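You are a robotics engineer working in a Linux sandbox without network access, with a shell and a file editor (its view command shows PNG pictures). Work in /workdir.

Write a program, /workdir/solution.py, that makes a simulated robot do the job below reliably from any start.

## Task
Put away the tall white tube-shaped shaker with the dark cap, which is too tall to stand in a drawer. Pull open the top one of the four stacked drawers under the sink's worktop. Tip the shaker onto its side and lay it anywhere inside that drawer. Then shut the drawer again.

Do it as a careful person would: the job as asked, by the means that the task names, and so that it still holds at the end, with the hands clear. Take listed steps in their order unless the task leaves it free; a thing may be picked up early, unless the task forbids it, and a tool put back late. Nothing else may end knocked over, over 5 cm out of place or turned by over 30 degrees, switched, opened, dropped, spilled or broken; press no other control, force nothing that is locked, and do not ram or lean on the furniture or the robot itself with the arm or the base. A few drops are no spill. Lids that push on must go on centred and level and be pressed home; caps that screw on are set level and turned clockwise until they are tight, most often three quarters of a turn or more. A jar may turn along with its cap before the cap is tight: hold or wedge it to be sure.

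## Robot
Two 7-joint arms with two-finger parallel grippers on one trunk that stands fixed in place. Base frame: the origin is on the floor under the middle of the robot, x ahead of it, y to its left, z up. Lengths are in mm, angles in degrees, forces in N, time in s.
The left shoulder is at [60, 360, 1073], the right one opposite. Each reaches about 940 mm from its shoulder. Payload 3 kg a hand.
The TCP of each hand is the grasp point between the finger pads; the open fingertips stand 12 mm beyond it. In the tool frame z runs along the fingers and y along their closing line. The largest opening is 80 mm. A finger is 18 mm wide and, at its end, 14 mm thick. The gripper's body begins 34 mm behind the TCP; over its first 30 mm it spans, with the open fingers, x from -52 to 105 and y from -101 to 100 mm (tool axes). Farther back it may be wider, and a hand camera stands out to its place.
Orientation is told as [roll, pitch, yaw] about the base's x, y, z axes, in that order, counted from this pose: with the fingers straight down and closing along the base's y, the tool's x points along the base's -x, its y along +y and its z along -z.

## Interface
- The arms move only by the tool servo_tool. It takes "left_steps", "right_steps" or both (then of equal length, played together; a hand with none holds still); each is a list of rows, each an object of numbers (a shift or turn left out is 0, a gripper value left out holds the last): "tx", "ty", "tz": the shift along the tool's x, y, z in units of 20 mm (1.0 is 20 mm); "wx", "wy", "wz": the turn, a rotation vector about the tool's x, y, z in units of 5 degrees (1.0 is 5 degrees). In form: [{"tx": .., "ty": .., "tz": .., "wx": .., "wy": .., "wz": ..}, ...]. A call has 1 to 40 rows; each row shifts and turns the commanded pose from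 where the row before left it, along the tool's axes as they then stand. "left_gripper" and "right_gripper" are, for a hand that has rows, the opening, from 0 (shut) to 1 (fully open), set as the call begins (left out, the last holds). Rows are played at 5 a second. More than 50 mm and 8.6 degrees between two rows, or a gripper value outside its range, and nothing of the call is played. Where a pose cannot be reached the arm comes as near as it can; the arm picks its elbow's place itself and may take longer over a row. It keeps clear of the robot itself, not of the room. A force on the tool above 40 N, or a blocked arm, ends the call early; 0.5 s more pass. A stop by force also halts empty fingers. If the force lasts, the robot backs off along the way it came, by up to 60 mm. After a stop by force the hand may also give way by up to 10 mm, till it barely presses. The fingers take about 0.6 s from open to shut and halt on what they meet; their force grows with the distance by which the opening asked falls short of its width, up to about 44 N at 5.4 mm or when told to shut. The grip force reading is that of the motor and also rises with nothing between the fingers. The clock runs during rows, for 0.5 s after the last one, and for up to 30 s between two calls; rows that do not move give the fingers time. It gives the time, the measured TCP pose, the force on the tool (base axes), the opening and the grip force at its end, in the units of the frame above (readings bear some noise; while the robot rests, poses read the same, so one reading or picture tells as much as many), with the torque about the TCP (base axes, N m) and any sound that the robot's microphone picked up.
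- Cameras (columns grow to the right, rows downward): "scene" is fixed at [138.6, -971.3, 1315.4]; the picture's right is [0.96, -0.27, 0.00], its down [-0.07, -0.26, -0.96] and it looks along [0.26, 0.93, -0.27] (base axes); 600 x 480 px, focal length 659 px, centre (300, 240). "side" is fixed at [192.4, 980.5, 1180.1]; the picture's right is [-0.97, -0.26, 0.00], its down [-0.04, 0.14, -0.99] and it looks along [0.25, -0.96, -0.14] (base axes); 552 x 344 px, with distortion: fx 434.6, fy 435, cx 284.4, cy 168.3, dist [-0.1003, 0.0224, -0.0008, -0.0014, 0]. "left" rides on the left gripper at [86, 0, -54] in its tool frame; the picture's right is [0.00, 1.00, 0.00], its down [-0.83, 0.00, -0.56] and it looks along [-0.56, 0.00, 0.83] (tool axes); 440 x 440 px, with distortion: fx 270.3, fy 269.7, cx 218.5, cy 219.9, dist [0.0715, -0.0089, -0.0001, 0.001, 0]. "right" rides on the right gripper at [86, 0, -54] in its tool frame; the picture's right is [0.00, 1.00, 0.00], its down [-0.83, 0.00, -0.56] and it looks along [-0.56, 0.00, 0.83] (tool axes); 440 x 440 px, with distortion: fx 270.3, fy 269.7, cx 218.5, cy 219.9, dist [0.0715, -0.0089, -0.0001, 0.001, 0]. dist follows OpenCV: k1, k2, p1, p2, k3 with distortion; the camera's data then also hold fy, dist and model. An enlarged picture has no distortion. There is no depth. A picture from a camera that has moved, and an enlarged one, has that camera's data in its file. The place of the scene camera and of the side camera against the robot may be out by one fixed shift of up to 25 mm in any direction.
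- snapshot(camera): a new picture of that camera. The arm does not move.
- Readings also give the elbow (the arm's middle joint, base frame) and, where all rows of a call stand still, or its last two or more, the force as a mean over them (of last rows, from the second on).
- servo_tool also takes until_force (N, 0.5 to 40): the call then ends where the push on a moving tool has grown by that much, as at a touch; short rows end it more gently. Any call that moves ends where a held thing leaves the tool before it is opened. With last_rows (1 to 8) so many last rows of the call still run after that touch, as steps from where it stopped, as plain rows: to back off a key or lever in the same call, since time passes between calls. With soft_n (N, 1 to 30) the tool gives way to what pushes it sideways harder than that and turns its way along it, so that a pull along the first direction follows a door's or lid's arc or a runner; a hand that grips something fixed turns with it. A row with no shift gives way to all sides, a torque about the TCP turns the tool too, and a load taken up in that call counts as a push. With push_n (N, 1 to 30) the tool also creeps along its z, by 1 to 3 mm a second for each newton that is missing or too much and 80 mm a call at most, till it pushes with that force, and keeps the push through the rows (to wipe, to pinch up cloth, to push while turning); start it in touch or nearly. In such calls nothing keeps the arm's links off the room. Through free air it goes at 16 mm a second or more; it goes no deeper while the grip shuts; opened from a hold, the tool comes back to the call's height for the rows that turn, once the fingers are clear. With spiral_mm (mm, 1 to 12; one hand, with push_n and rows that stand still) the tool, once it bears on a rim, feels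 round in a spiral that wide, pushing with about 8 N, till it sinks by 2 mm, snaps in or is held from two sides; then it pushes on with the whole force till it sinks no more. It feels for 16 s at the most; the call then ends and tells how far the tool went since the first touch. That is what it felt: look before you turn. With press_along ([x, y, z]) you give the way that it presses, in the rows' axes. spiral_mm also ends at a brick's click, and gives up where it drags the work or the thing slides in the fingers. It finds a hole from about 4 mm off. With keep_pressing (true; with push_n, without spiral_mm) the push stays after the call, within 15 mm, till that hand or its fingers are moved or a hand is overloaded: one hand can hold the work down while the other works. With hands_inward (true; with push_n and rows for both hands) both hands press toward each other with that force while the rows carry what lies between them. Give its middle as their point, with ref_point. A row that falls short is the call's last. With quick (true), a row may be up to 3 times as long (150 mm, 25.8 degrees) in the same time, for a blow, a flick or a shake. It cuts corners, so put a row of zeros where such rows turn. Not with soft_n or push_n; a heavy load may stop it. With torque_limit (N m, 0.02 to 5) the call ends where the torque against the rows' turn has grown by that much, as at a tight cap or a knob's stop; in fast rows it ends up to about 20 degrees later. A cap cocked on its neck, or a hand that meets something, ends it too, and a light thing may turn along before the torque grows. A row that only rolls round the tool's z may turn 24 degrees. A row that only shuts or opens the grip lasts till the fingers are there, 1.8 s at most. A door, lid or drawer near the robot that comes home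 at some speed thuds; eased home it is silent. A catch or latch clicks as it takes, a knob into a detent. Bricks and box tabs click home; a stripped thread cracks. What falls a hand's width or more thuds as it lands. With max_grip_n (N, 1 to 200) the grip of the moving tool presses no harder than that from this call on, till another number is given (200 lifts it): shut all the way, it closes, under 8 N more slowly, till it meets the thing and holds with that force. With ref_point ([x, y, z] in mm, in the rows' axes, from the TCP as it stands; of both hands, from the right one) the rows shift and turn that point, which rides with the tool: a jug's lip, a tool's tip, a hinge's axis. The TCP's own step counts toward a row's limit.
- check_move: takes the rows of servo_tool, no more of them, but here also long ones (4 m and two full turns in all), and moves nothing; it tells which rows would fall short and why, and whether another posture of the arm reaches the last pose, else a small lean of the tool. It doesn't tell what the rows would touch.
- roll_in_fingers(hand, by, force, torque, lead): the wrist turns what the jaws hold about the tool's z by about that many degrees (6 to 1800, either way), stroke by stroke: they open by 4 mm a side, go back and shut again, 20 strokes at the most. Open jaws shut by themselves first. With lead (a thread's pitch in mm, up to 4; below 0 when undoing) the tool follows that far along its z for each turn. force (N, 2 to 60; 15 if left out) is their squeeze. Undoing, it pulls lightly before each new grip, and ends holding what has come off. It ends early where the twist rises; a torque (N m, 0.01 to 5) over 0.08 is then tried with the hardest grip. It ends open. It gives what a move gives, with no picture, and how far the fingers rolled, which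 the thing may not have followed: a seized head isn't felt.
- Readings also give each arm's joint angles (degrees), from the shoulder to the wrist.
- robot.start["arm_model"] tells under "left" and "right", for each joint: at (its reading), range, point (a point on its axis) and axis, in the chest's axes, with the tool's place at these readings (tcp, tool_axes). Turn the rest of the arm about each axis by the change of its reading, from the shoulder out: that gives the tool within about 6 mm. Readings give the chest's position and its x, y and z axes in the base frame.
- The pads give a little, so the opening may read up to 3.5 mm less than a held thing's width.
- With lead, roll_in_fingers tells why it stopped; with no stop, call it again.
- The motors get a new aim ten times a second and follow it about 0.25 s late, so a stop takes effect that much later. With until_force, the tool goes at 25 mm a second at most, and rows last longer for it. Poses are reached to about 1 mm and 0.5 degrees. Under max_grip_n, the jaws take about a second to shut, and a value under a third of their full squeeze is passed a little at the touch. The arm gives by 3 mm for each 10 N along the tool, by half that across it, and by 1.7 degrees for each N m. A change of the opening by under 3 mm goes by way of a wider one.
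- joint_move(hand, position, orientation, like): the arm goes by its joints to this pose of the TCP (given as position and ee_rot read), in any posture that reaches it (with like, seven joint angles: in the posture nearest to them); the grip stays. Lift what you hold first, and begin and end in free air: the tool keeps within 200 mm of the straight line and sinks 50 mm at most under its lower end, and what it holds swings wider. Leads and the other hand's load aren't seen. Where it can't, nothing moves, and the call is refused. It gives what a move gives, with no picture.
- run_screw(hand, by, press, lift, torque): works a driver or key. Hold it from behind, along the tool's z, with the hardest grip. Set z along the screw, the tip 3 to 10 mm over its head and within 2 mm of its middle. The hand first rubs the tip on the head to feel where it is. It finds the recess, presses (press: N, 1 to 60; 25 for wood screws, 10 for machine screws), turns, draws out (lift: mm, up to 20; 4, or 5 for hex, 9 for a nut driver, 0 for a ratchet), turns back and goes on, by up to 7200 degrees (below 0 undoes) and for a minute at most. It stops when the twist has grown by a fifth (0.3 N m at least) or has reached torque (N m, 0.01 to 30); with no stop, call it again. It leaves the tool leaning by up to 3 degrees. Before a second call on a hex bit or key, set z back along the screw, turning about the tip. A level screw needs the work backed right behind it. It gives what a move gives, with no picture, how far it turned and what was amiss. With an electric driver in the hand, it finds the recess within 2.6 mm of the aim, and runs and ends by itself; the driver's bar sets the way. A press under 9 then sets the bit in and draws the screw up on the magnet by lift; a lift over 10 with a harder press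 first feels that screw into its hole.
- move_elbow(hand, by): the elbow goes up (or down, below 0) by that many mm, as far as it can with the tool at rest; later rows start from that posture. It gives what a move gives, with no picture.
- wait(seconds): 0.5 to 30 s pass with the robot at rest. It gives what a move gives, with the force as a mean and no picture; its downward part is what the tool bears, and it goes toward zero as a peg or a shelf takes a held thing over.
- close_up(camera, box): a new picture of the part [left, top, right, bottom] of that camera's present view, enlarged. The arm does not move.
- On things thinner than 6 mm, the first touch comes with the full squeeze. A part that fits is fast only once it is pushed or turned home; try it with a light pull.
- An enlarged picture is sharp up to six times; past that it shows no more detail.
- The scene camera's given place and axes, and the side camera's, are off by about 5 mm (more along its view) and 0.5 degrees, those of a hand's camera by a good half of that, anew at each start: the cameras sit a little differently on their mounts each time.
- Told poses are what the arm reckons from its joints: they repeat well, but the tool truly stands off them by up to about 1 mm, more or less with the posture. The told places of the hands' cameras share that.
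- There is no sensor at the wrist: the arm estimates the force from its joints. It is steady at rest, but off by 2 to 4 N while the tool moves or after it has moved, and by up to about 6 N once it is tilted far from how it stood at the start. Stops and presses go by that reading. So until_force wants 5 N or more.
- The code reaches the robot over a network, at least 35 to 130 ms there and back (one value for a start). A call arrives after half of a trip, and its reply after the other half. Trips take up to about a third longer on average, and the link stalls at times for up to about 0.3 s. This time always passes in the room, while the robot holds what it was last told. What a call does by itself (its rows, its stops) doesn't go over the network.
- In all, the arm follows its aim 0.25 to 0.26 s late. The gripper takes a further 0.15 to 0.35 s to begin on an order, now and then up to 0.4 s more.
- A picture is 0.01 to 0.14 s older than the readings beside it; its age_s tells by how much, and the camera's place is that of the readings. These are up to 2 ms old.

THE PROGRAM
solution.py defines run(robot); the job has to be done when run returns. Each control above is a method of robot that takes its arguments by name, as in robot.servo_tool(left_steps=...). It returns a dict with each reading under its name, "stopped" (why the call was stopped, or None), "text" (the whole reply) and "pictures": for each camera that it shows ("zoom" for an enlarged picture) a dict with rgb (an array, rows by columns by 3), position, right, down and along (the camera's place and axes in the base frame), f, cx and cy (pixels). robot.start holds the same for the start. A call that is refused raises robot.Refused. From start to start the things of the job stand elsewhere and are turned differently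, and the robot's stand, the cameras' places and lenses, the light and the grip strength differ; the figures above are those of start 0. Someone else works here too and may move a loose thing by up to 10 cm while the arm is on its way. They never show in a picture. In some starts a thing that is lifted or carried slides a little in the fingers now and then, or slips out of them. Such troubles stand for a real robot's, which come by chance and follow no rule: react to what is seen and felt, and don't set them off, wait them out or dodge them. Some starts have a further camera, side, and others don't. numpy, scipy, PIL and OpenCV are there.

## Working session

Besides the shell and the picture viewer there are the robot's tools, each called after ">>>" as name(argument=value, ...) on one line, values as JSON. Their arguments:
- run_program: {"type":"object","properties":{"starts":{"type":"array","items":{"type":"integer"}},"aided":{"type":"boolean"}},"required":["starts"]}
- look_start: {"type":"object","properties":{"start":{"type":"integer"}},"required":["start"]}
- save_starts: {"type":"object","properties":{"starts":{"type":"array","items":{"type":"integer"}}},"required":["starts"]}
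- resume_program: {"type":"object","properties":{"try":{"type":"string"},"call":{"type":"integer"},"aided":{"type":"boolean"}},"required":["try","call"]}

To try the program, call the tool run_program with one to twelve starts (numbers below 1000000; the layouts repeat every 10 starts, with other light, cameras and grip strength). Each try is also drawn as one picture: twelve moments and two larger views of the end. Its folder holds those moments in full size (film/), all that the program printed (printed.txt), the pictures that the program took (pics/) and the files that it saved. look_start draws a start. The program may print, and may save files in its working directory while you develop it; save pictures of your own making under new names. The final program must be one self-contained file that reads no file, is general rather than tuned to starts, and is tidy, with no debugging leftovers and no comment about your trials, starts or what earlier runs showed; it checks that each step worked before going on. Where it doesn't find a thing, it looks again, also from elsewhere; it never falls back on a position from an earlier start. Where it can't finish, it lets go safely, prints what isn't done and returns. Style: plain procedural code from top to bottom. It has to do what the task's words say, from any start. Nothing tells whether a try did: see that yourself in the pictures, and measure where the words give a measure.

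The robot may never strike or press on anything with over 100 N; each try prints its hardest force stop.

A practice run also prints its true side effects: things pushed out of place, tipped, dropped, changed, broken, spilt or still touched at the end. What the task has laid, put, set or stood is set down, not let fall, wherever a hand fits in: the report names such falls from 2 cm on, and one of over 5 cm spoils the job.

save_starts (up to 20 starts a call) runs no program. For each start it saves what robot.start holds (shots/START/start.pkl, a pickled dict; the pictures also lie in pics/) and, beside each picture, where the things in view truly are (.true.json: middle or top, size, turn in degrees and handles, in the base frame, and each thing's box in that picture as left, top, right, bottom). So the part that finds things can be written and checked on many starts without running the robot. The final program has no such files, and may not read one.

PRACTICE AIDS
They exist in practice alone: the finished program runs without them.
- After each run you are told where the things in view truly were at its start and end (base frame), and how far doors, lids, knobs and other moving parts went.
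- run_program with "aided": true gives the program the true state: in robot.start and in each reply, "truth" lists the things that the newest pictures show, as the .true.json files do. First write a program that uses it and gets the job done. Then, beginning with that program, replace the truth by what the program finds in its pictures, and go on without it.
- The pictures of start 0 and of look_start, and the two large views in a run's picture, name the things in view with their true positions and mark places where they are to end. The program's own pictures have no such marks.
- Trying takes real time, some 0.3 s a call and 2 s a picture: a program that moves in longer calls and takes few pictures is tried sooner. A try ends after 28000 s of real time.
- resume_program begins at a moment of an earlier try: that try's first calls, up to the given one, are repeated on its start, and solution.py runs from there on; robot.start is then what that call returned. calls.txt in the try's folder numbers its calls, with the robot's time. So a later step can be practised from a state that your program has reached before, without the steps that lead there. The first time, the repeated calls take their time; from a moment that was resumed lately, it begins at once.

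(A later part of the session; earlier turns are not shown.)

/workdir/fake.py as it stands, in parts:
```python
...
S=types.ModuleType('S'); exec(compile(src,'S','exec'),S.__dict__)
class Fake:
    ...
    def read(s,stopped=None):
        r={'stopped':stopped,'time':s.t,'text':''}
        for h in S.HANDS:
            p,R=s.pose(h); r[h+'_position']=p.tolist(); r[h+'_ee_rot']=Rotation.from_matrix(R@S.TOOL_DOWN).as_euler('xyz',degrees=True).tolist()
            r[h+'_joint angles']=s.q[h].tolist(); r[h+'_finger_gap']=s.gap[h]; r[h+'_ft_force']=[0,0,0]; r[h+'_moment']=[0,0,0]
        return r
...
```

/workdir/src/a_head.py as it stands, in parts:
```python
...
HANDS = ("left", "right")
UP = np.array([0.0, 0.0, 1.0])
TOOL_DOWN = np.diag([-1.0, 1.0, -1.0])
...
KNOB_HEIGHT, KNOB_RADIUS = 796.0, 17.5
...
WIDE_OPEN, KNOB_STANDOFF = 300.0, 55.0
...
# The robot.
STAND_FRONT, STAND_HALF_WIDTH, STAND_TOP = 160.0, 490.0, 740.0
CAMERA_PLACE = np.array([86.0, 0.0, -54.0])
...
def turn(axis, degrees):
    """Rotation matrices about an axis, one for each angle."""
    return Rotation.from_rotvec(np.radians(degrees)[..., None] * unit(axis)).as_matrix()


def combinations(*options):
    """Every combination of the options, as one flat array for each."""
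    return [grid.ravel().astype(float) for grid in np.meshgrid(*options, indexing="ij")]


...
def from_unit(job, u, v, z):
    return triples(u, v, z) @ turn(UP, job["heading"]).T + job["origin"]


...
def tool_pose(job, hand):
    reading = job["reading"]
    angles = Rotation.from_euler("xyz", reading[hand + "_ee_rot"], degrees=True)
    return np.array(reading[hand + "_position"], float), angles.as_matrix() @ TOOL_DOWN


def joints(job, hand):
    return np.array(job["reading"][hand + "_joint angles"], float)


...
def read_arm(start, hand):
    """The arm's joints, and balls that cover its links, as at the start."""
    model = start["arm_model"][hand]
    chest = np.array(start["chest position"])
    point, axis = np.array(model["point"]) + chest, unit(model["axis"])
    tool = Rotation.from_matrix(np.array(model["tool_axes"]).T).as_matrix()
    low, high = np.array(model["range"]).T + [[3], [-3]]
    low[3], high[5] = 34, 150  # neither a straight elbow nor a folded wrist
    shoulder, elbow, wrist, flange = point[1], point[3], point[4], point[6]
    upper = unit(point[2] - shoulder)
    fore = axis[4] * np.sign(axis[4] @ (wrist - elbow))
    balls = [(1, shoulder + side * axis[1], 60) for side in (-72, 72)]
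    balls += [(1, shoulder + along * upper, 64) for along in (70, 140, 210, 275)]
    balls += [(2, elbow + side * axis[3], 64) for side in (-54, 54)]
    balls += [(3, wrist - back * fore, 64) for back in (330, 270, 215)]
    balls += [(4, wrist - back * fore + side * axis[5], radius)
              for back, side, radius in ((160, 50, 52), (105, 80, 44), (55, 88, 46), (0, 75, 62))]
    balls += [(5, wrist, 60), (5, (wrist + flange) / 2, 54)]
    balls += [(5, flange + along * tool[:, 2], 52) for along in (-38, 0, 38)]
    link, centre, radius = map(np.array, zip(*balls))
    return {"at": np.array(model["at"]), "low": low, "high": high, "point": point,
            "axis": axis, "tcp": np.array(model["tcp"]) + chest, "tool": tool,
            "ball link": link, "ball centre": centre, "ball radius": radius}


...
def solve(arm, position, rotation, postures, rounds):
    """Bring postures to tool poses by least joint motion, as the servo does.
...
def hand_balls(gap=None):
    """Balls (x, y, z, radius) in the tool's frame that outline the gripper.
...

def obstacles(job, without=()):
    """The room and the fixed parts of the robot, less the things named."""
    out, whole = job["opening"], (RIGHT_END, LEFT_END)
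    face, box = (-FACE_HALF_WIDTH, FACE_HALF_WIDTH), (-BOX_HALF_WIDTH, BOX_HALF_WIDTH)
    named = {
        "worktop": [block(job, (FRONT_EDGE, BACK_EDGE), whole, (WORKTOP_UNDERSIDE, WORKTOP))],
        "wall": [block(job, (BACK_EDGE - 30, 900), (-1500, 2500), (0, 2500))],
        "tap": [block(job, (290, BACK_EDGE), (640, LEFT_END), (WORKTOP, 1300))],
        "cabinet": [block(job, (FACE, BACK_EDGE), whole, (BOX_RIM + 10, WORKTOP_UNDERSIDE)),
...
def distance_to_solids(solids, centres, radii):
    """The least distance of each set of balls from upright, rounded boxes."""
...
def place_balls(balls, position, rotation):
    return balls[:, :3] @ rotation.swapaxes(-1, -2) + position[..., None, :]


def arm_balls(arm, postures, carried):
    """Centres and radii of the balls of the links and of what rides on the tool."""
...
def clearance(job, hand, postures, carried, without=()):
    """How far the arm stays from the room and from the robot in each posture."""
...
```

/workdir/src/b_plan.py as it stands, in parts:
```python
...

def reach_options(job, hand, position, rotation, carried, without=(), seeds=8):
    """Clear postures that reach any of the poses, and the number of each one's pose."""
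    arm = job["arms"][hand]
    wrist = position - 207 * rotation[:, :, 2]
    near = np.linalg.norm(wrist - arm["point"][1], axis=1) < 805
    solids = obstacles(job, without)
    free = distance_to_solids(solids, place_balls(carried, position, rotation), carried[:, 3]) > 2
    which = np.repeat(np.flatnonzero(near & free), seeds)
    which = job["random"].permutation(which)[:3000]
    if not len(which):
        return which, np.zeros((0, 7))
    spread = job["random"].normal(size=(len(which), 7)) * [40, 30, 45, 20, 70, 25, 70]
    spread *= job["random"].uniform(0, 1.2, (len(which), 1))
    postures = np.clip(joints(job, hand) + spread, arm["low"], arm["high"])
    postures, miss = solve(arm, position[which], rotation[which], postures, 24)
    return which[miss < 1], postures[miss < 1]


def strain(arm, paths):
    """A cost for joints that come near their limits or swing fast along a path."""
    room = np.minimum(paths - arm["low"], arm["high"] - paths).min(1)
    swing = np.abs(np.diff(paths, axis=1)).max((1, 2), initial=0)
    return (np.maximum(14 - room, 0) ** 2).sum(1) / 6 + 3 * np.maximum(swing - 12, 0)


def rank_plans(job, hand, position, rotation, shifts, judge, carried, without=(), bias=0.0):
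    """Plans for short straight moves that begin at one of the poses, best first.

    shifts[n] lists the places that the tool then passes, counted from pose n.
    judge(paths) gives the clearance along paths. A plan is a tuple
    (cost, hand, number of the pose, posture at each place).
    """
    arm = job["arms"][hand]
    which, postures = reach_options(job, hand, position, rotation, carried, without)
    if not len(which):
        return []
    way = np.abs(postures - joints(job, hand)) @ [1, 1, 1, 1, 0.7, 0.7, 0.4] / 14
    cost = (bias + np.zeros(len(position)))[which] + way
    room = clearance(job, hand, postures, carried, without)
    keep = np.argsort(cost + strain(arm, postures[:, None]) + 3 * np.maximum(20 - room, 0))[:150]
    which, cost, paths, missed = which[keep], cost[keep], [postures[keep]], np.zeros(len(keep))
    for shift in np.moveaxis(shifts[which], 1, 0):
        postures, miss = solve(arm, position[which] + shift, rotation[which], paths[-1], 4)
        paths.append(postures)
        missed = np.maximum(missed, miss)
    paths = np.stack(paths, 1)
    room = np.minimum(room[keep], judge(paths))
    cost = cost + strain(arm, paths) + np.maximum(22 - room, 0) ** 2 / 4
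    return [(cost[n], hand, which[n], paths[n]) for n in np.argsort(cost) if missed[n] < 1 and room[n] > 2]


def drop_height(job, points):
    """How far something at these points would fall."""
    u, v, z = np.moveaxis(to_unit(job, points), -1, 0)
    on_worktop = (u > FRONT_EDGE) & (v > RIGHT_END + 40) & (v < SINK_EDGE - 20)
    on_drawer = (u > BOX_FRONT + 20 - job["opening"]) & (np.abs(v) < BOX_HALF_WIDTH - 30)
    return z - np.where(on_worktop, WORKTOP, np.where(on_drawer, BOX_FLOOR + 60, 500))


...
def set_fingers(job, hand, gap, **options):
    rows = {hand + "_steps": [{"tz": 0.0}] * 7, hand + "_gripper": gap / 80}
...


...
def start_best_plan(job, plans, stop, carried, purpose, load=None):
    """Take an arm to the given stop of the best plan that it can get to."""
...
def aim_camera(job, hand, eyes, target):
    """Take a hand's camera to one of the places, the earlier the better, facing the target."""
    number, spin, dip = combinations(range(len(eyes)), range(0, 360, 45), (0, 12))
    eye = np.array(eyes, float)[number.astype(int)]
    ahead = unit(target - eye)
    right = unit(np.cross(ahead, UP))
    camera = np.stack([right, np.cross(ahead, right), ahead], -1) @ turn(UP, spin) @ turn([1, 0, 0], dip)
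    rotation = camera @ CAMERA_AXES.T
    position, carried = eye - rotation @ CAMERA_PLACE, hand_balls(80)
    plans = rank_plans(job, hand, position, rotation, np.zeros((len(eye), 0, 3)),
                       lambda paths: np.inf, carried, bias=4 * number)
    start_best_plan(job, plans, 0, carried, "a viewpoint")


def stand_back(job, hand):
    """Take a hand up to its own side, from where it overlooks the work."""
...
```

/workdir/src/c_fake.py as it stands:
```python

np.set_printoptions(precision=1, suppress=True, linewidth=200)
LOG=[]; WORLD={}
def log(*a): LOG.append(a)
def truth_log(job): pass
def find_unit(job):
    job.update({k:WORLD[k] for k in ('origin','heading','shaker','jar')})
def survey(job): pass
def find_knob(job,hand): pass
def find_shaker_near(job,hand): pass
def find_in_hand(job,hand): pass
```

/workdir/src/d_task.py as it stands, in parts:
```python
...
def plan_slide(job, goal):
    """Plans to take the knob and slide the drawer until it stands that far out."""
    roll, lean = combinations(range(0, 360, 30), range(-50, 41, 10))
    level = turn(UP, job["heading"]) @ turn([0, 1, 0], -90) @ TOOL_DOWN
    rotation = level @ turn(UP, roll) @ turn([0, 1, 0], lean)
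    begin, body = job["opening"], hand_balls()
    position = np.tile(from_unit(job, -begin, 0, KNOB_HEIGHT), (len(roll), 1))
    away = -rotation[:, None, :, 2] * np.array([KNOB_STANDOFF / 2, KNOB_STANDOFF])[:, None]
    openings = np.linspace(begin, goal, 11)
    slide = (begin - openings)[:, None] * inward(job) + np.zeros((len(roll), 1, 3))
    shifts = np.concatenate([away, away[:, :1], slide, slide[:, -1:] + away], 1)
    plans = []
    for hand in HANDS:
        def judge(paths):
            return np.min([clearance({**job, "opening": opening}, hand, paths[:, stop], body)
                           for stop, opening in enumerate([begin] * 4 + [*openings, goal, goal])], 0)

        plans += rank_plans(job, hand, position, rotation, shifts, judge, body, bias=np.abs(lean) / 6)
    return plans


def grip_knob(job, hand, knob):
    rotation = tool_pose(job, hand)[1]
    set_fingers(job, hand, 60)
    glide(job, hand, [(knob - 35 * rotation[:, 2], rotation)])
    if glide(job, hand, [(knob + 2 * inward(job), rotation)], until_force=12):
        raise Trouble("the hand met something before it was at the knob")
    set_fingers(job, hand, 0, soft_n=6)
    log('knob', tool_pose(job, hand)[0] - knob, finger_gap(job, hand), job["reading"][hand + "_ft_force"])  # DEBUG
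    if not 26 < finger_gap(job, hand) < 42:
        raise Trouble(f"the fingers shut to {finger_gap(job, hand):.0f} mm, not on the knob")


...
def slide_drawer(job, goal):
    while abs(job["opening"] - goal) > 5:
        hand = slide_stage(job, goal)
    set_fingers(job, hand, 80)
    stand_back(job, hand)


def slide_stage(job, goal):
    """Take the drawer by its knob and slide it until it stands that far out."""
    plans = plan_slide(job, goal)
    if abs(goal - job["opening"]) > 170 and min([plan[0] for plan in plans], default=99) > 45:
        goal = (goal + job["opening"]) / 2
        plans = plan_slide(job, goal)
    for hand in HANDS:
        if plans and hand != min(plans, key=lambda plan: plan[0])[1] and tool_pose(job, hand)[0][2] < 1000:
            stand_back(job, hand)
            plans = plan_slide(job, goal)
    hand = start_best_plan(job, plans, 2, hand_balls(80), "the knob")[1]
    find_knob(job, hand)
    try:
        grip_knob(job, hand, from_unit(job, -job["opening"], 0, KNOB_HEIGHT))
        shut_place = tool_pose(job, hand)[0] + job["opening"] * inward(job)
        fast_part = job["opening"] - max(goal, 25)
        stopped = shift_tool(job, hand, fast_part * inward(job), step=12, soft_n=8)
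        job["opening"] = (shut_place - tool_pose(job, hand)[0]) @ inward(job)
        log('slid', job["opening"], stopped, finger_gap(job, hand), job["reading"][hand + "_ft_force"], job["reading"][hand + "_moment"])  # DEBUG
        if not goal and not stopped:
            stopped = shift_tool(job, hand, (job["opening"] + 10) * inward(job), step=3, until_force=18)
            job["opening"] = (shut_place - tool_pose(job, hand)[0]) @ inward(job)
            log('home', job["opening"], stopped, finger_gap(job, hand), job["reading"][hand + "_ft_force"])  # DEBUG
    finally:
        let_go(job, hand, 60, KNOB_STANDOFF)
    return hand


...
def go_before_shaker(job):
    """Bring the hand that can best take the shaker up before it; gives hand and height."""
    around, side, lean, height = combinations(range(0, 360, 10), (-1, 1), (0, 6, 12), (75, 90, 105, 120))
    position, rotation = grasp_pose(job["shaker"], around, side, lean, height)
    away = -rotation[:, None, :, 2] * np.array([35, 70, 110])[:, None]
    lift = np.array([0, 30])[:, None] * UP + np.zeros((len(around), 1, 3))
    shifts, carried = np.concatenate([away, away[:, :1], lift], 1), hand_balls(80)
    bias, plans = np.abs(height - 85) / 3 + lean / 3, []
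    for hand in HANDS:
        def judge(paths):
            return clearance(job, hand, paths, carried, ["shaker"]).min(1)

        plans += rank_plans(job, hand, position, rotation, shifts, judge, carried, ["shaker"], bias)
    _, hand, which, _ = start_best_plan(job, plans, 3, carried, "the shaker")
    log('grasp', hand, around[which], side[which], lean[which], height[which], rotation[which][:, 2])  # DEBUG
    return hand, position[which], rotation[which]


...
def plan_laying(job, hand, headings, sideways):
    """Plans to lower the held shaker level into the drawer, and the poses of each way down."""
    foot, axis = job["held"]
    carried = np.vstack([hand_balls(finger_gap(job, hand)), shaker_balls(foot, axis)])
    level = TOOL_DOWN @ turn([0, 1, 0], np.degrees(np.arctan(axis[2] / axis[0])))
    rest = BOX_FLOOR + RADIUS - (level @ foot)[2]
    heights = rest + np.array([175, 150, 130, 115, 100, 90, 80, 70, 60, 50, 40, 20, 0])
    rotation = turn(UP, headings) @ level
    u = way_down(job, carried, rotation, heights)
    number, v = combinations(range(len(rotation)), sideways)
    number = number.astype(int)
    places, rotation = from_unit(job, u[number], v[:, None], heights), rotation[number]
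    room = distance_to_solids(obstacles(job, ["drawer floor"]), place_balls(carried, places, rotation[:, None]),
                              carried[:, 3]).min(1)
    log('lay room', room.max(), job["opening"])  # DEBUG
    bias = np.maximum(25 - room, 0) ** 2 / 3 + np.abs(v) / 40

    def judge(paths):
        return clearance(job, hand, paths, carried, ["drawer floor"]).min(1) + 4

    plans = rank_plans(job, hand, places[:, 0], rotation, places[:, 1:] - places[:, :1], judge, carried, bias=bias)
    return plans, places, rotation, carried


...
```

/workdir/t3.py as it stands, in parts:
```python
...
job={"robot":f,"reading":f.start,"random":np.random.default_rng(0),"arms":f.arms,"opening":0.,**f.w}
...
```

```bash
cd /workdir; cat >> t3.py <<'E'
q=np.array([[34.5,45.8,9.,121.5,-139.3,84.2,16.6]])
c,r=S.arm_balls(job['arms']['right'],q,b)
for o in (0,15,60):
  j={**job,'opening':o}
  print(S.clearance(j,'right',q,b),[round(float(S.distance_to_solids([s],c,r)[0])) for s in S.obstacles(j)])
E
python3 t3.py | tail -n 3; grep -n "openings" src/d_task.py;  grep -n "def plan_slide" src/*.py
```

```text
[0.4] [24, 580, 642, 47, 64, 213, 32, 52, 173, 173, 40, 0, 176, 254, 225, 209, 167]
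[-14.6] [24, 580, 642, 47, 64, 213, 17, 37, 168, 168, 26, -15, 176, 254, 225, 209, 167]
[-52.] [24, 580, 642, 47, 64, 213, -28, -8, 160, 160, -9, -52, 176, 254, 225, 209, 167]
22:    openings = np.linspace(begin, goal, 11)
23:    slide = (begin - openings)[:, None] * inward(job) + np.zeros((len(roll), 1, 3))
29:                           for stop, opening in enumerate([begin] * 4 + [*openings, goal, goal])], 0)
src/d_task.py:14:def plan_slide(job, goal):
```

```bash
cd /workdir; python3 - <<'E'
s=open('src/a_head.py').read()
s=s.replace('''    shoulder, elbow, wrist, flange = point[1], point[3], point[4], point[6]
''','''    shoulder, elbow, wrist = point[1], point[3], point[4]
    knuckle = point[6] + tool[:, 2] * ((wrist - point[6]) @ tool[:, 2])
''').replace('(wrist + flange) / 2','(wrist + knuckle) / 2').replace('(5, flange + along * tool[:, 2], 52)','(5, knuckle + along * tool[:, 2], 50)')
open('src/a_head.py','w').write(s)
E
export OMP_NUM_THREADS=1; python3 fake.py 0 1 2 3 4 $(seq 10 24) > /tmp/a & python3 fake.py 5 6 7 8 9 $(seq 25 39) > /tmp/b; wait; cat /tmp/a /tmp/b | tr -d "'" | sort -n | sed 's/  */ /g; s/knob, /k/g; s/shaker, /s/g; s/drawer, /d/g; s/, / /g'
```

```text
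0 [594 -29 0 137 146 206 -14] cpu 7 t 107 miss 0.0 [(k36 r 33) (k57 r 9) (s300 l 17) (d150 l 13) (k68 r 18) (k91 r 9)] [] 
1 [ 644 -178 0 262 205 306 -100] cpu 8 t 114 miss 0.0 [(k90 r 27) (k4 r 107) (s295 l 45) (d150 l 12) (k71 l 21) (k38 l 12)] [] 
2 [ 688 506 45 54 -58 190 -200] cpu 4 t 81 miss 0.0 [(k134 l 14) (s145 l 15) (d150 l 12) (k124 l 14)] [] 
3 [ 494 -129 0 362 342 394 -101] cpu 7 t 104 miss 0.0 [(k16 l 42) (k14 l 51) (s150 l 19) (d150 l 14) (k23 l 28) (k40 l 29)] [] 
4 [ 544 -179 0 345 249 365 -101] cpu 7 t 117 miss 0.0 [(k26 l 43) (k3 l 62) (s290 l 23) (d150 l 13) (k12 l 86) (k56 l 19)] [] 
5 [ 688 506 45 260 148 200 -150] cpu 4 t 82 miss 0.0 [(k132 l 14) (s150 l 21) (d150 l 15) (k105 l 18)] [] 
6 [ 844 -129 0 54 153 250 -100] cpu 4 t 87 miss 0.0 [(k127 r 25) (s298 l 38) (d137 l 10) (k137 r 13)] [] 
7 [ 544 -178 0 211 325 206 92] cpu 8 t 116 miss 0.0 [(k24 l 43) (k4 l 62) (s266 l 17) (d150 l 9) (k5 l 102) (k62 l 15)] [] 
8 [541 -87 -45 244 170 206 40] cpu 2 t 19 miss 0.0 [(k157 r 17)] [] TROUBLE no clear way was found to the knob
9 [ 694 -128 0 204 301 206 -65] cpu 4 t 88 miss 0.0 [(k49 r 40) (s150 l 21) (d150 l 10) (k60 l 29)] [] 
10 [ 594 -221 0 314 288 402 -159] cpu 2 t 23 miss 0.0 [(k22 l 40)] [] TROUBLE no clear way was found to the knob
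11 [ 494 -221 0 261 -135 190 170] cpu 2 t 24 miss 0.0 [(k2 l 102)] [] TROUBLE no clear way was found to the knob
12 [506 476 45 140 71 272 -23] cpu 4 t 77 miss 0.0 [(k20 l 39) (s150 l 13) (d145 l 164) (k50 l 37)] [] 
13 [ 741 141 20 51 333 416 -100] cpu 5 t 82 miss 0.0 [(k71 l 29) (s150 l 13) (d150 l 9) (k73 l 28)] [] 
14 [ 530 157 -20 308 61 287 -124] cpu 2 t 21 miss 0.0 [(k1 l 108)] [] TROUBLE no clear way was found to the knob
15 [ 641 -415 -20 171 -126 304 -159] cpu 1 t 20 miss 0.0 [(k101 r 18)] [] TROUBLE no clear way was found to the knob
16 [ 682 299 45 83 34 318 -211] cpu 3 t 79 miss 0.0 [(k144 l 15) (s137 l 15) (d150 l 10) (k127 l 13)] [] 
17 [ 794 -121 0 52 -55 195 -26] cpu 4 t 87 miss 0.0 [(k86 r 31) (s150 r 18) (d150 r 9) (k43 r 27)] [] 
18 [ 619 -35 -20 148 -106 412 17] cpu 4 t 85 miss 0.0 [(k6 r 40) (s300 r 15) (d150 r 11) (k9 r 38)] [] 
19 [ 541 653 45 276 138 180 -150] cpu 3 t 84 miss 0.0 [(k8 l 35) (s150 l 23) (d150 l 15) (k9 l 39)] [] 
20 [ 572 -18 -20 93 127 260 -190] cpu 6 t 113 miss 0.0 [(k37 r 28) (k41 r 9) (s285 l 17) (d150 l 14) (k69 r 18) (k85 r 12)] [] 
21 [ 706 235 20 123 303 339 -127] cpu 4 t 79 miss 0.0 [(k54 l 29) (s150 l 17) (d150 l 12) (k46 l 29)] [] 
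22 [600 89 20 81 196 274 195] cpu 4 t 78 miss 0.0 [(k9 l 38) (s295 l 12) (d150 l 9) (k16 l 38)] [] 
23 [744 29 0 95 -90 326 138] cpu 4 t 91 miss 0.0 [(k51 l 36) (s300 r 22) (d150 r 11) (k33 r 32)] [] 
24 [ 694 -321 0 80 244 371 79] cpu 2 t 21 miss 0.0 [(k110 r 25)] [] TROUBLE no clear way was found to the knob
25 [ 544 -371 0 325 -86 211 102] cpu 2 t 24 miss 0.0 [(k1 r 112)] [] TROUBLE no clear way was found to the knob
26 [ 581 -287 -20 74 228 370 10] cpu 5 t 84 miss 0.0 [(k12 r 42) (s300 r 15) (d150 r 15) (k4 r 44)] [] 
27 [744 179 0 92 22 401 112] cpu 5 t 91 miss 0.0 [(k34 l 34) (s150 l 18) (d150 l 11) (k26 r 37)] [] 
28 [ 723 -470 -45 318 -133 164 -82] cpu 4 t 85 miss 0.0 [(k143 r 15) (s106 r 45) (d150 r 20) (k118 r 16)] [] 
29 [578 294 20 316 365 314 38] cpu 6 t 104 miss 0.0 [(k66 l 27) (k34 l 7) (s150 l 20) (d150 l 18) (k60 l 19) (k90 l 10)] [] 
30 [ 544 -221 0 82 164 361 144] cpu 7 t 111 miss 0.0 [(k14 l 46) (k6 l 71) (s300 r 15) (d150 r 15) (k4 l 85) (k41 l 30)] [] 
31 [ 647 617 45 285 100 333 -203] cpu 3 t 80 miss 0.0 [(k118 l 17) (s150 l 33) (d150 l 17) (k96 l 20)] [] 
32 [ 299 -824 -45 285 290 274 -87] cpu 4 t 111 miss 0.0 [(k17 r 41) (k14 r 17) (s123 r 19) (d149 r 19) (k6 r 28) (k86 r 16)] [] 
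33 [ 694 329 0 234 79 258 -190] cpu 1 t 21 miss 0.0 [(k113 l 26)] [] TROUBLE no clear way was found to the knob
34 [444 279 0 135 195 281 111] cpu 1 t 6 miss 0.0 [] [] TROUBLE no clear way was found to the knob
35 [794 179 0 77 221 189 96] cpu 3 t 85 miss 0.0 [(k52 l 31) (s150 l 19) (d150 l 10) (k34 l 28)] [] 
36 [544 29 0 119 -65 215 18] cpu 6 t 107 miss 0.0 [(k33 l 39) (k53 l 11) (s291 l 16) (d150 l 13) (k59 l 24) (k83 l 10)] [] 
37 [ 794 -121 0 74 222 236 -31] cpu 3 t 88 miss 0.0 [(k86 r 31) (s288 l 21) (d150 l 8) (k58 r 22)] [] 
38 [ 644 129 0 302 186 402 -203] cpu 3 t 88 miss 0.0 [(k21 r 45) (s150 l 28) (d150 l 18) (k19 r 39)] [] 
39 [713 -69 -20 98 12 306 112] cpu 5 t 84 miss 0.0 [(k63 r 30) (s300 r 17) (d150 r 10) (k39 r 29)] [] 
```

```bash
cd /workdir; python3 - <<'E'
s=open('src/b_plan.py').read()
a=s.index('    way = np.abs(postures'); b=s.index('def drop_height')
s=s[:a]+'''    way = np.abs(postures - joints(job, hand)) @ [1, 1, 1, 1, 0.7, 0.7, 0.4] / 14
    cost, paths = (bias + np.zeros(len(position)))[which] + way, postures[:, None]
    for stop in range(shifts.shape[1]):
        postures, miss = solve(arm, position[which] + shifts[which, stop], rotation[which], paths[:, -1], 3)
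        paths = np.concatenate([paths, postures[:, None]], 1)
        which, cost, paths = which[miss < 1], cost[miss < 1], paths[miss < 1]
        if not len(which):
            return []
    cost += strain(arm, paths)
    keep = np.argsort(cost)[:500]
    room = judge(paths[keep])
    cost = cost[keep] + np.maximum(22 - room, 0) ** 2 / 4
    return [(cost[n], hand, which[keep[n]], paths[keep[n]]) for n in np.flatnonzero(room > 2)]


'''+s[b:]
s=s.replace('''lambda paths: np.inf, carried''','''lambda paths: clearance(job, hand, paths[:, 0], carried), carried''')
s=s.replace('''    which = np.repeat(np.flatnonzero(near & free), seeds)
    which = job["random"].permutation(which)[:3000]
    if not len(which):
        return which, np.zeros((0, 7))
''','''    which = np.flatnonzero(near & free)
    if not len(which):
        return which, np.zeros((0, 7))
    which = np.resize(job["random"].permutation(which), min(3000, 40 * len(which)))
''').replace(', without=(), seeds=8)',', without=())')
open('src/b_plan.py','w').write(s)
s=open('src/d_task.py').read()
s=s.replace('''        hand = slide_stage(job, goal)
    set_fingers(job, hand, 80)
    stand_back(job, hand)
''','''        hand = slide_stage(job, goal)
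        set_fingers(job, hand, 80)
        stand_back(job, hand)
''')
a=s.index('    for hand in HANDS:\n        if plans and'); b=s.index('    hand = start_best_plan(job, plans, 2')
s=s[:a]+s[b:]
s=s.replace('''    hand = start_best_plan(job, plans, 2, hand_balls(80), "the knob")[1]
''','''    hand = start_best_plan(job, plans, 2, hand_balls(80), "the knob")[1]
    log('stage', job["opening"], goal, tool_pose(job, hand)[1][:, 2], tool_pose(job, hand)[1][:, 0])  # DEBUG
''')
open('src/d_task.py','w').write(s)
E
cat > ff.sh <<'E'
export OMP_NUM_THREADS=1; a=(); b=(); i=0; for n in "$@"; do if ((i++%2)); then a+=($n); else b+=($n); fi; done
python3 fake.py ${a[@]} > /tmp/a & python3 fake.py ${b[@]} > /tmp/b; wait; cat /tmp/a /tmp/b | tr -d "'" | sort -n | sed 's/  */ /g; s/knob, /k/g; s/shaker, /s/g; s/drawer, /d/g; s/, / /g; s/miss 0.0//'
E
bash ff.sh $(seq 0 11) 14 15 24 25 30 33 34; python3 fake.py -v 7 | grep -E 'stage|knob'
```

```text
0 [594 -29 0 137 146 206 -14] cpu 14 t 122  [(k218 r 26) (k195 r 17) (s990 l 17) (d500 l 14) (k490 r 17) (k180 r 23)] [] 
1 [ 644 -178 0 262 205 306 -100] cpu 20 t 131  [(k377 r 27) (k210 l 23) (s929 l 43) (d500 l 13) (k270 l 22) (k273 r 21)] [] 
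2 [ 688 506 45 54 -58 190 -200] cpu 6 t 84  [(k500 l 14) (s500 l 15) (d500 l 13) (k352 l 16)] [] 
3 [ 494 -129 0 362 342 394 -101] cpu 16 t 121  [(k81 l 42) (k65 r 84) (s450 l 20) (d374 l 14) (k71 l 29) (k40 l 38)] [] 
4 [ 544 -179 0 345 249 365 -101] cpu 18 t 134  [(k113 l 29) (k27 r 102) (s921 l 25) (d380 l 14) (k31 l 47) (k74 l 41 noroute) (k74 l 41 noroute) (k74 l 41)] [] 
5 [ 688 506 45 260 148 200 -150] cpu 8 t 82  [(k496 l 14) (s494 l 20) (d500 l 15) (k347 l 15)] [] 
6 [ 844 -129 0 54 153 250 -100] cpu 7 t 88  [(k486 r 25) (s1000 l 38) (d500 l 10) (k383 r 13)] [] 
7 [ 544 -178 0 211 325 206 92] cpu 16 t 127  [(k104 l 29) (k30 r 97) (s681 l 16) (d334 l 10) (k37 l 47) (k104 l 40)] [] 
8 [541 -87 -45 244 170 206 40] cpu 16 t 121  [(k787 r 15) (k212 r 22) (s965 r 32) (d210 r 155) (k261 l 22) (k572 r 16)] [] 
9 [ 694 -128 0 204 301 206 -65] cpu 9 t 94  [(k202 r 28) (s469 l 21) (d500 l 10) (k104 l 28)] [] 
10 [ 594 -221 0 314 288 402 -159] cpu 6 t 32  [(k111 l 33)] [] TROUBLE no clear way was found to the knob
11 [ 494 -221 0 261 -135 190 170] cpu 8 t 34  [(k6 l 102)] [] TROUBLE no clear way was found to the knob
14 [ 530 157 -20 308 61 287 -124] cpu 6 t 31  [(k11 r 84)] [] TROUBLE no clear way was found to the knob
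15 [ 641 -415 -20 171 -126 304 -159] cpu 13 t 123  [(k439 r 18) (k131 r 32) (s489 r 18) (d500 r 13) (k94 l 29) (k292 r 21)] [] 
24 [ 694 -321 0 80 244 371 79] cpu 14 t 137  [(k497 r 23) (k61 l 39) (s997 r 16) (d500 r 13) (k48 l 35) (k305 r 21)] [] 
25 [ 544 -371 0 325 -86 211 102] cpu 4 t 32  [(k3 r 111)] [] TROUBLE no clear way was found to the knob
30 [ 544 -221 0 82 164 361 144] cpu 15 t 136  [(k46 l 33) (k2 l 90) (s996 r 15) (d499 r 16) (k3 l 86) (k45 l 43)] [] 
33 [ 694 329 0 234 79 258 -190] cpu 14 t 134  [(k496 l 22) (k68 r 39) (s488 l 23) (d500 l 16) (k64 r 35) (k243 l 23)] [] 
34 [444 279 0 135 195 281 111] cpu 3 t 6  [] [] TROUBLE no clear way was found to the knob
7 [ 544 -178    0  211  325  206   92] cpu 16 t 127 miss 0.0 [('knob', 104, 'l', 29), ('knob', 30, 'r', 97), ('shaker', 681, 'l', 16), ('drawer', 334, 'l', 10), ('knob', 37, 'l', 47), ('knob', 104, 'l', 40)] [] 
     plan the knob 104 (np.float64(29.36658562973955), 'left', np.int64(116)) [  56.1   48.8    8.1  105.3 -119.1   72.7 -175.7] True
     stage 0.0 150.0 [ 1.  -0.1 -0.2] [-0.2 -0.5 -0.9]
     knob [2. 0. 0.] 34.2 [0, 0, 0]
     plan the knob 30 (np.float64(96.74775709104878), 'right', np.int64(51)) [ -1.   14.1  52.8 160.5 -99.8  64.7 -52. ] True
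     stage 150.0 300.0 [ 0.8 -0.3 -0.6] [0.6 0.4 0.7]
     knob [ 2.  0. -0.] 34.2 [0, 0, 0]
     plan the knob 37 (np.float64(47.2324286293557), 'left', np.int64(51)) [  64.5   26.    20.8  132.6 -104.4   55.8    7.3] True
     stage 300.0000000000002 150.0000000000001 [ 0.8 -0.3 -0.6] [0.6 0.4 0.7]
     knob [2. 0. 0.] 34.2 [0, 0, 0]
     plan the knob 104 (np.float64(39.7370977130535), 'left', np.int64(64)) [ 74.2  44.9   6.1 111.8 -98.1  80.2 -24.2] True
     stage 149.99999999999977 0 [ 1.  -0.  -0.2] [0.2 0.  1. ]
     knob [ 2. -0. -0.] 34.2 [0, 0, 0]
```

```bash
cd /workdir; python3 - <<'E'
s=open('src/b_plan.py').read()
a=s.index('def rank_plans'); b=s.index('def drop_height')
s=s[:a]+'''def make_plans(job, hand, places, rotation, carried, bias, without=(), openings=None):
    """Plans for a hand to pass, in straight lines, along any of some rows of places.

    Row n is places[n], taken with the tool turned as rotation[n], and is liked
    the less, the greater bias[n] is. The drawer stands at openings[k] when the
    tool is at place k. A plan is (cost, hand, n, the posture at each place).
    """
    arm = job["arms"][hand]
    stages = [{**job, "opening": opening} for opening in openings or [job["opening"]] * places.shape[1]]
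    usable = (np.linalg.norm(places - 207 * rotation[:, None, :, 2] - arm["point"][1], axis=2) < 805).all(1)
    for stop, stage in enumerate(stages):
        balls = place_balls(carried, places[usable, stop], rotation[usable])
        usable[usable] = distance_to_solids(obstacles(stage, without), balls, carried[:, 3]) > LEAST_ROOM
    if not usable.any():
        return []
    which = np.resize(job["random"].permutation(np.flatnonzero(usable)), min(2400, 40 * usable.sum()))
    spread = job["random"].normal(size=(len(which), 7)) * [40, 30, 45, 20, 70, 25, 70]
    spread *= job["random"].uniform(0, 1.3, (len(which), 1))
    paths = np.clip(joints(job, hand) + spread, arm["low"], arm["high"])[:, None]
    room = np.full(len(which), np.inf)
    for stop, stage in enumerate(stages):
        postures, miss = solve(arm, places[which, stop], rotation[which], paths[:, -1], 4 if stop else 24)
        paths = np.concatenate([paths, postures[:, None]], 1)
        room[miss >= 1] = 0
        if (miss < 1).any():
            room[miss < 1] = np.minimum(room[miss < 1], clearance(stage, hand, postures[miss < 1], carried, without))
        which, paths, room = which[room > LEAST_ROOM], paths[room > LEAST_ROOM], room[room > LEAST_ROOM]
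        if not len(which):
            return []
    paths = paths[:, 1:]
    way = np.abs(paths[:, 0] - joints(job, hand)) @ [1, 1, 1, 1, 0.7, 0.7, 0.4] / 14
    cost = bias[which] + way + strain(arm, paths) + np.maximum(22 - room, 0) ** 2 / 4
    return [(cost[n], hand, which[n], paths[n]) for n in range(len(which))]


'''+s[b:]
a=s.index('def reach_options'); b=s.index('def strain')
s=s[:a]+s[b:]
a=s.index('    plans = rank_plans(job, hand, position, rotation, np.zeros'); b=s.index('    start_best_plan(job, plans, 0, carried, "a viewpoint")')
s=s[:a]+'    plans = make_plans(job, hand, position[:, None], rotation, carried, 4 * number)\n'+s[b:]
open('src/b_plan.py','w').write(s)
s=open('src/a_head.py').read()
s=s.replace('STAND_FRONT, STAND_HALF','LEAST_ROOM = 1.0\nSTAND_FRONT, STAND_HALF',1)
open('src/a_head.py','w').write(s)
s=open('src/d_task.py').read()
a=s.index('    roll, lean = combinations(range(0, 360, 30)'); b=s.index('def grip_knob')
s=s[:a]+'''    roll, lean = combinations(range(0, 360, 30), range(-50, 71, 10))
    level = turn(UP, job["heading"]) @ turn([0, 1, 0], -90) @ TOOL_DOWN
    rotation = level @ turn(UP, roll) @ turn([0, 1, 0], lean)
    openings = [job["opening"], *np.linspace(job["opening"], goal, 8), goal]
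    places = from_unit(job, -np.array(openings), 0, KNOB_HEIGHT) + np.zeros((len(roll), 1, 3))
    places[:, [0, -1]] -= KNOB_STANDOFF * rotation[:, None, :, 2]
    return [plan for hand in HANDS for plan in
            make_plans(job, hand, places, rotation, hand_balls(), np.abs(lean) / 6, openings=openings)]


'''+s[b:]
s=s.replace('start_best_plan(job, plans, 2, hand_balls(80)','start_best_plan(job, plans, 0, hand_balls(80)')
a=s.index('    away = -rotation[:, None, :, 2] * np.array([35'); b=s.index("    log('grasp'")
s=s[:a]+'''    places = position[:, None] - rotation[:, None, :, 2] * np.array([110, 70, 35, 0, 0])[:, None]
    places[:, -1] += 30 * UP
    bias, carried = np.abs(height - 85) / 3 + lean / 3, hand_balls(80)
    plans = [plan for hand in HANDS for plan in make_plans(job, hand, places, rotation, carried, bias, ["shaker"])]
    _, hand, which, _ = start_best_plan(job, plans, 0, carried, "the shaker")
'''+s[b:]
a=s.index('    room = distance_to_solids(obstacles(job, ["drawer floor"])'); b=s.index('    return plans, places, rotation, carried')
s=s[:a]+'''    plans = make_plans(job, hand, places, rotation, carried, np.abs(v) / 40, ["drawer floor"])
'''+s[b:]
open('src/d_task.py','w').write(s)
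E
bash ff.sh $(seq 0 11) 14 15 24 25 30 33 34; python3 fake.py -v 7 | grep -E 'stage|knob'
```

```text
0 [594 -29 0 137 146 206 -14] cpu 10 t 127  [(k207 l 29) (k416 r 21) (s1998 r 17) (d1541 r 14) (k317 r 21) (k198 r 19)] [] 
1 [ 644 -178 0 262 205 306 -100] cpu 13 t 128  [(k422 r 27) (k468 l 22) (s1254 l 23) (d1555 l 13) (k457 l 21) (k556 r 24)] [] 
2 [ 688 506 45 54 -58 190 -200] cpu 6 t 81  [(k584 l 13) (s997 l 12) (d1492 l 11) (k607 l 14)] [] 
3 [ 494 -129 0 362 342 394 -101] cpu 9 t 121  [(k103 l 41) (k145 l 27) (s679 l 20) (d1063 l 14) (k63 l 28) (k101 l 38)] [] 
4 [ 544 -179 0 345 249 365 -101] cpu 11 t 135  [(k115 l 28) (k98 l 47) (s1214 l 18) (d1105 l 13) (k55 l 46) (k114 l 27)] [] 
5 [ 688 506 45 260 148 200 -150] cpu 7 t 82  [(k516 l 14) (s987 l 17) (d1540 l 15) (k471 l 17)] [] 
6 [ 844 -129 0 54 153 250 -100] cpu 7 t 92  [(k357 r 27) (s1586 l 20) (d1528 l 11) (k655 r 20)] [] 
7 [ 544 -178 0 211 325 206 92] cpu 12 t 129  [(k106 l 28) (k100 l 47) (s1849 l 14) (d1132 l 10) (k55 l 47) (k111 l 27)] [] 
8 [541 -87 -45 244 170 206 40] cpu 11 t 105  [(k829 r 17) (k660 l 22) (s2027 r 32) (d476 r 74) (k306 l 45)] [] 
9 [ 694 -128 0 204 301 206 -65] cpu 8 t 92  [(k216 r 26) (s1164 l 19) (d1619 l 10) (k198 r 23)] [] 
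10 [ 594 -221 0 314 288 402 -159] cpu 11 t 132  [(k102 l 31) (k94 l 47) (s619 l 20) (d1455 l 13) (k60 l 46) (k139 l 28)] [] 
11 [ 494 -221 0 261 -135 190 170] cpu 2 t 32  [(k13 l 101)] [] TROUBLE no clear way was found to the knob
14 [ 530 157 -20 308 61 287 -124] cpu 3 t 31  [(k53 r 83)] [] TROUBLE no clear way was found to the knob
15 [ 641 -415 -20 171 -126 304 -159] cpu 11 t 120  [(k510 r 19) (k454 r 31) (s926 r 15) (d1507 r 12) (k360 r 37) (k665 r 19)] [] 
24 [ 694 -321 0 80 244 371 79] cpu 12 t 130  [(k385 r 23) (k247 r 47) (s2302 r 15) (d1165 r 13) (k189 r 46) (k278 r 25)] [] 
25 [ 544 -371 0 325 -86 211 102] cpu 3 t 31  [(k15 r 105)] [] TROUBLE no clear way was found to the knob
30 [ 544 -221 0 82 164 361 144] cpu 12 t 134  [(k47 l 32) (k22 l 76 noroute) (k22 l 85) (s2573 r 14) (d1094 r 15) (k30 l 73) (k89 l 43)] [] 
33 [ 694 329 0 234 79 258 -190] cpu 11 t 138  [(k474 l 21) (k166 l 50) (s922 l 17) (d1043 l 16) (k97 l 47) (k332 l 25)] [] 
34 [444 279 0 135 195 281 111] cpu 1 t 6  [] [] TROUBLE no clear way was found to the knob
7 [ 544 -178    0  211  325  206   92] cpu 11 t 129 miss 0.0 [('knob', 106, 'l', 28), ('knob', 100, 'l', 47), ('shaker', 1849, 'l', 14), ('drawer', 1132, 'l', 10), ('knob', 55, 'l', 47), ('knob', 111, 'l', 27)] [] 
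     plan the knob 106 (np.float64(28.44567644604459), 'left', np.int64(149)) [  53.1   49.1   11.4  105.5 -120.7   74.4 -176.6] True
     stage 0.0 150.0 [ 1.  -0.1 -0.2] [-0.2 -0.5 -0.9]
     knob [ 2. -0. -0.] 34.2 [0, 0, 0]
     plan the knob 100 (np.float64(46.70168534972525), 'left', np.int64(66)) [  43.7   30.6   23.4  125.8 -120.    48.6    2.7] True
     stage 150.00000000000023 300.0 [ 0.8 -0.3 -0.6] [0.6 0.4 0.7]
     knob [2. 0. 0.] 34.2 [0, 0, 0]
     plan the knob 55 (np.float64(46.547545407857555), 'left', np.int64(66)) [  49.6   29.7   36.1  133.  -107.8   62.5    5.5] True
     stage 300.00000000000045 150.00000000000023 [ 0.8 -0.3 -0.6] [0.6 0.4 0.7]
     knob [2. 0. 0.] 34.2 [0, 0, 0]
     plan the knob 111 (np.float64(26.704388702422953), 'left', np.int64(149)) [  64.    45.    16.2  115.7 -108.8   85.4 -172.6] True
     stage 150.0 0 [ 1.  -0.1 -0.2] [-0.2 -0.5 -0.9]
     knob [ 2. -0.  0.] 34.2 [0, 0, 0]
```

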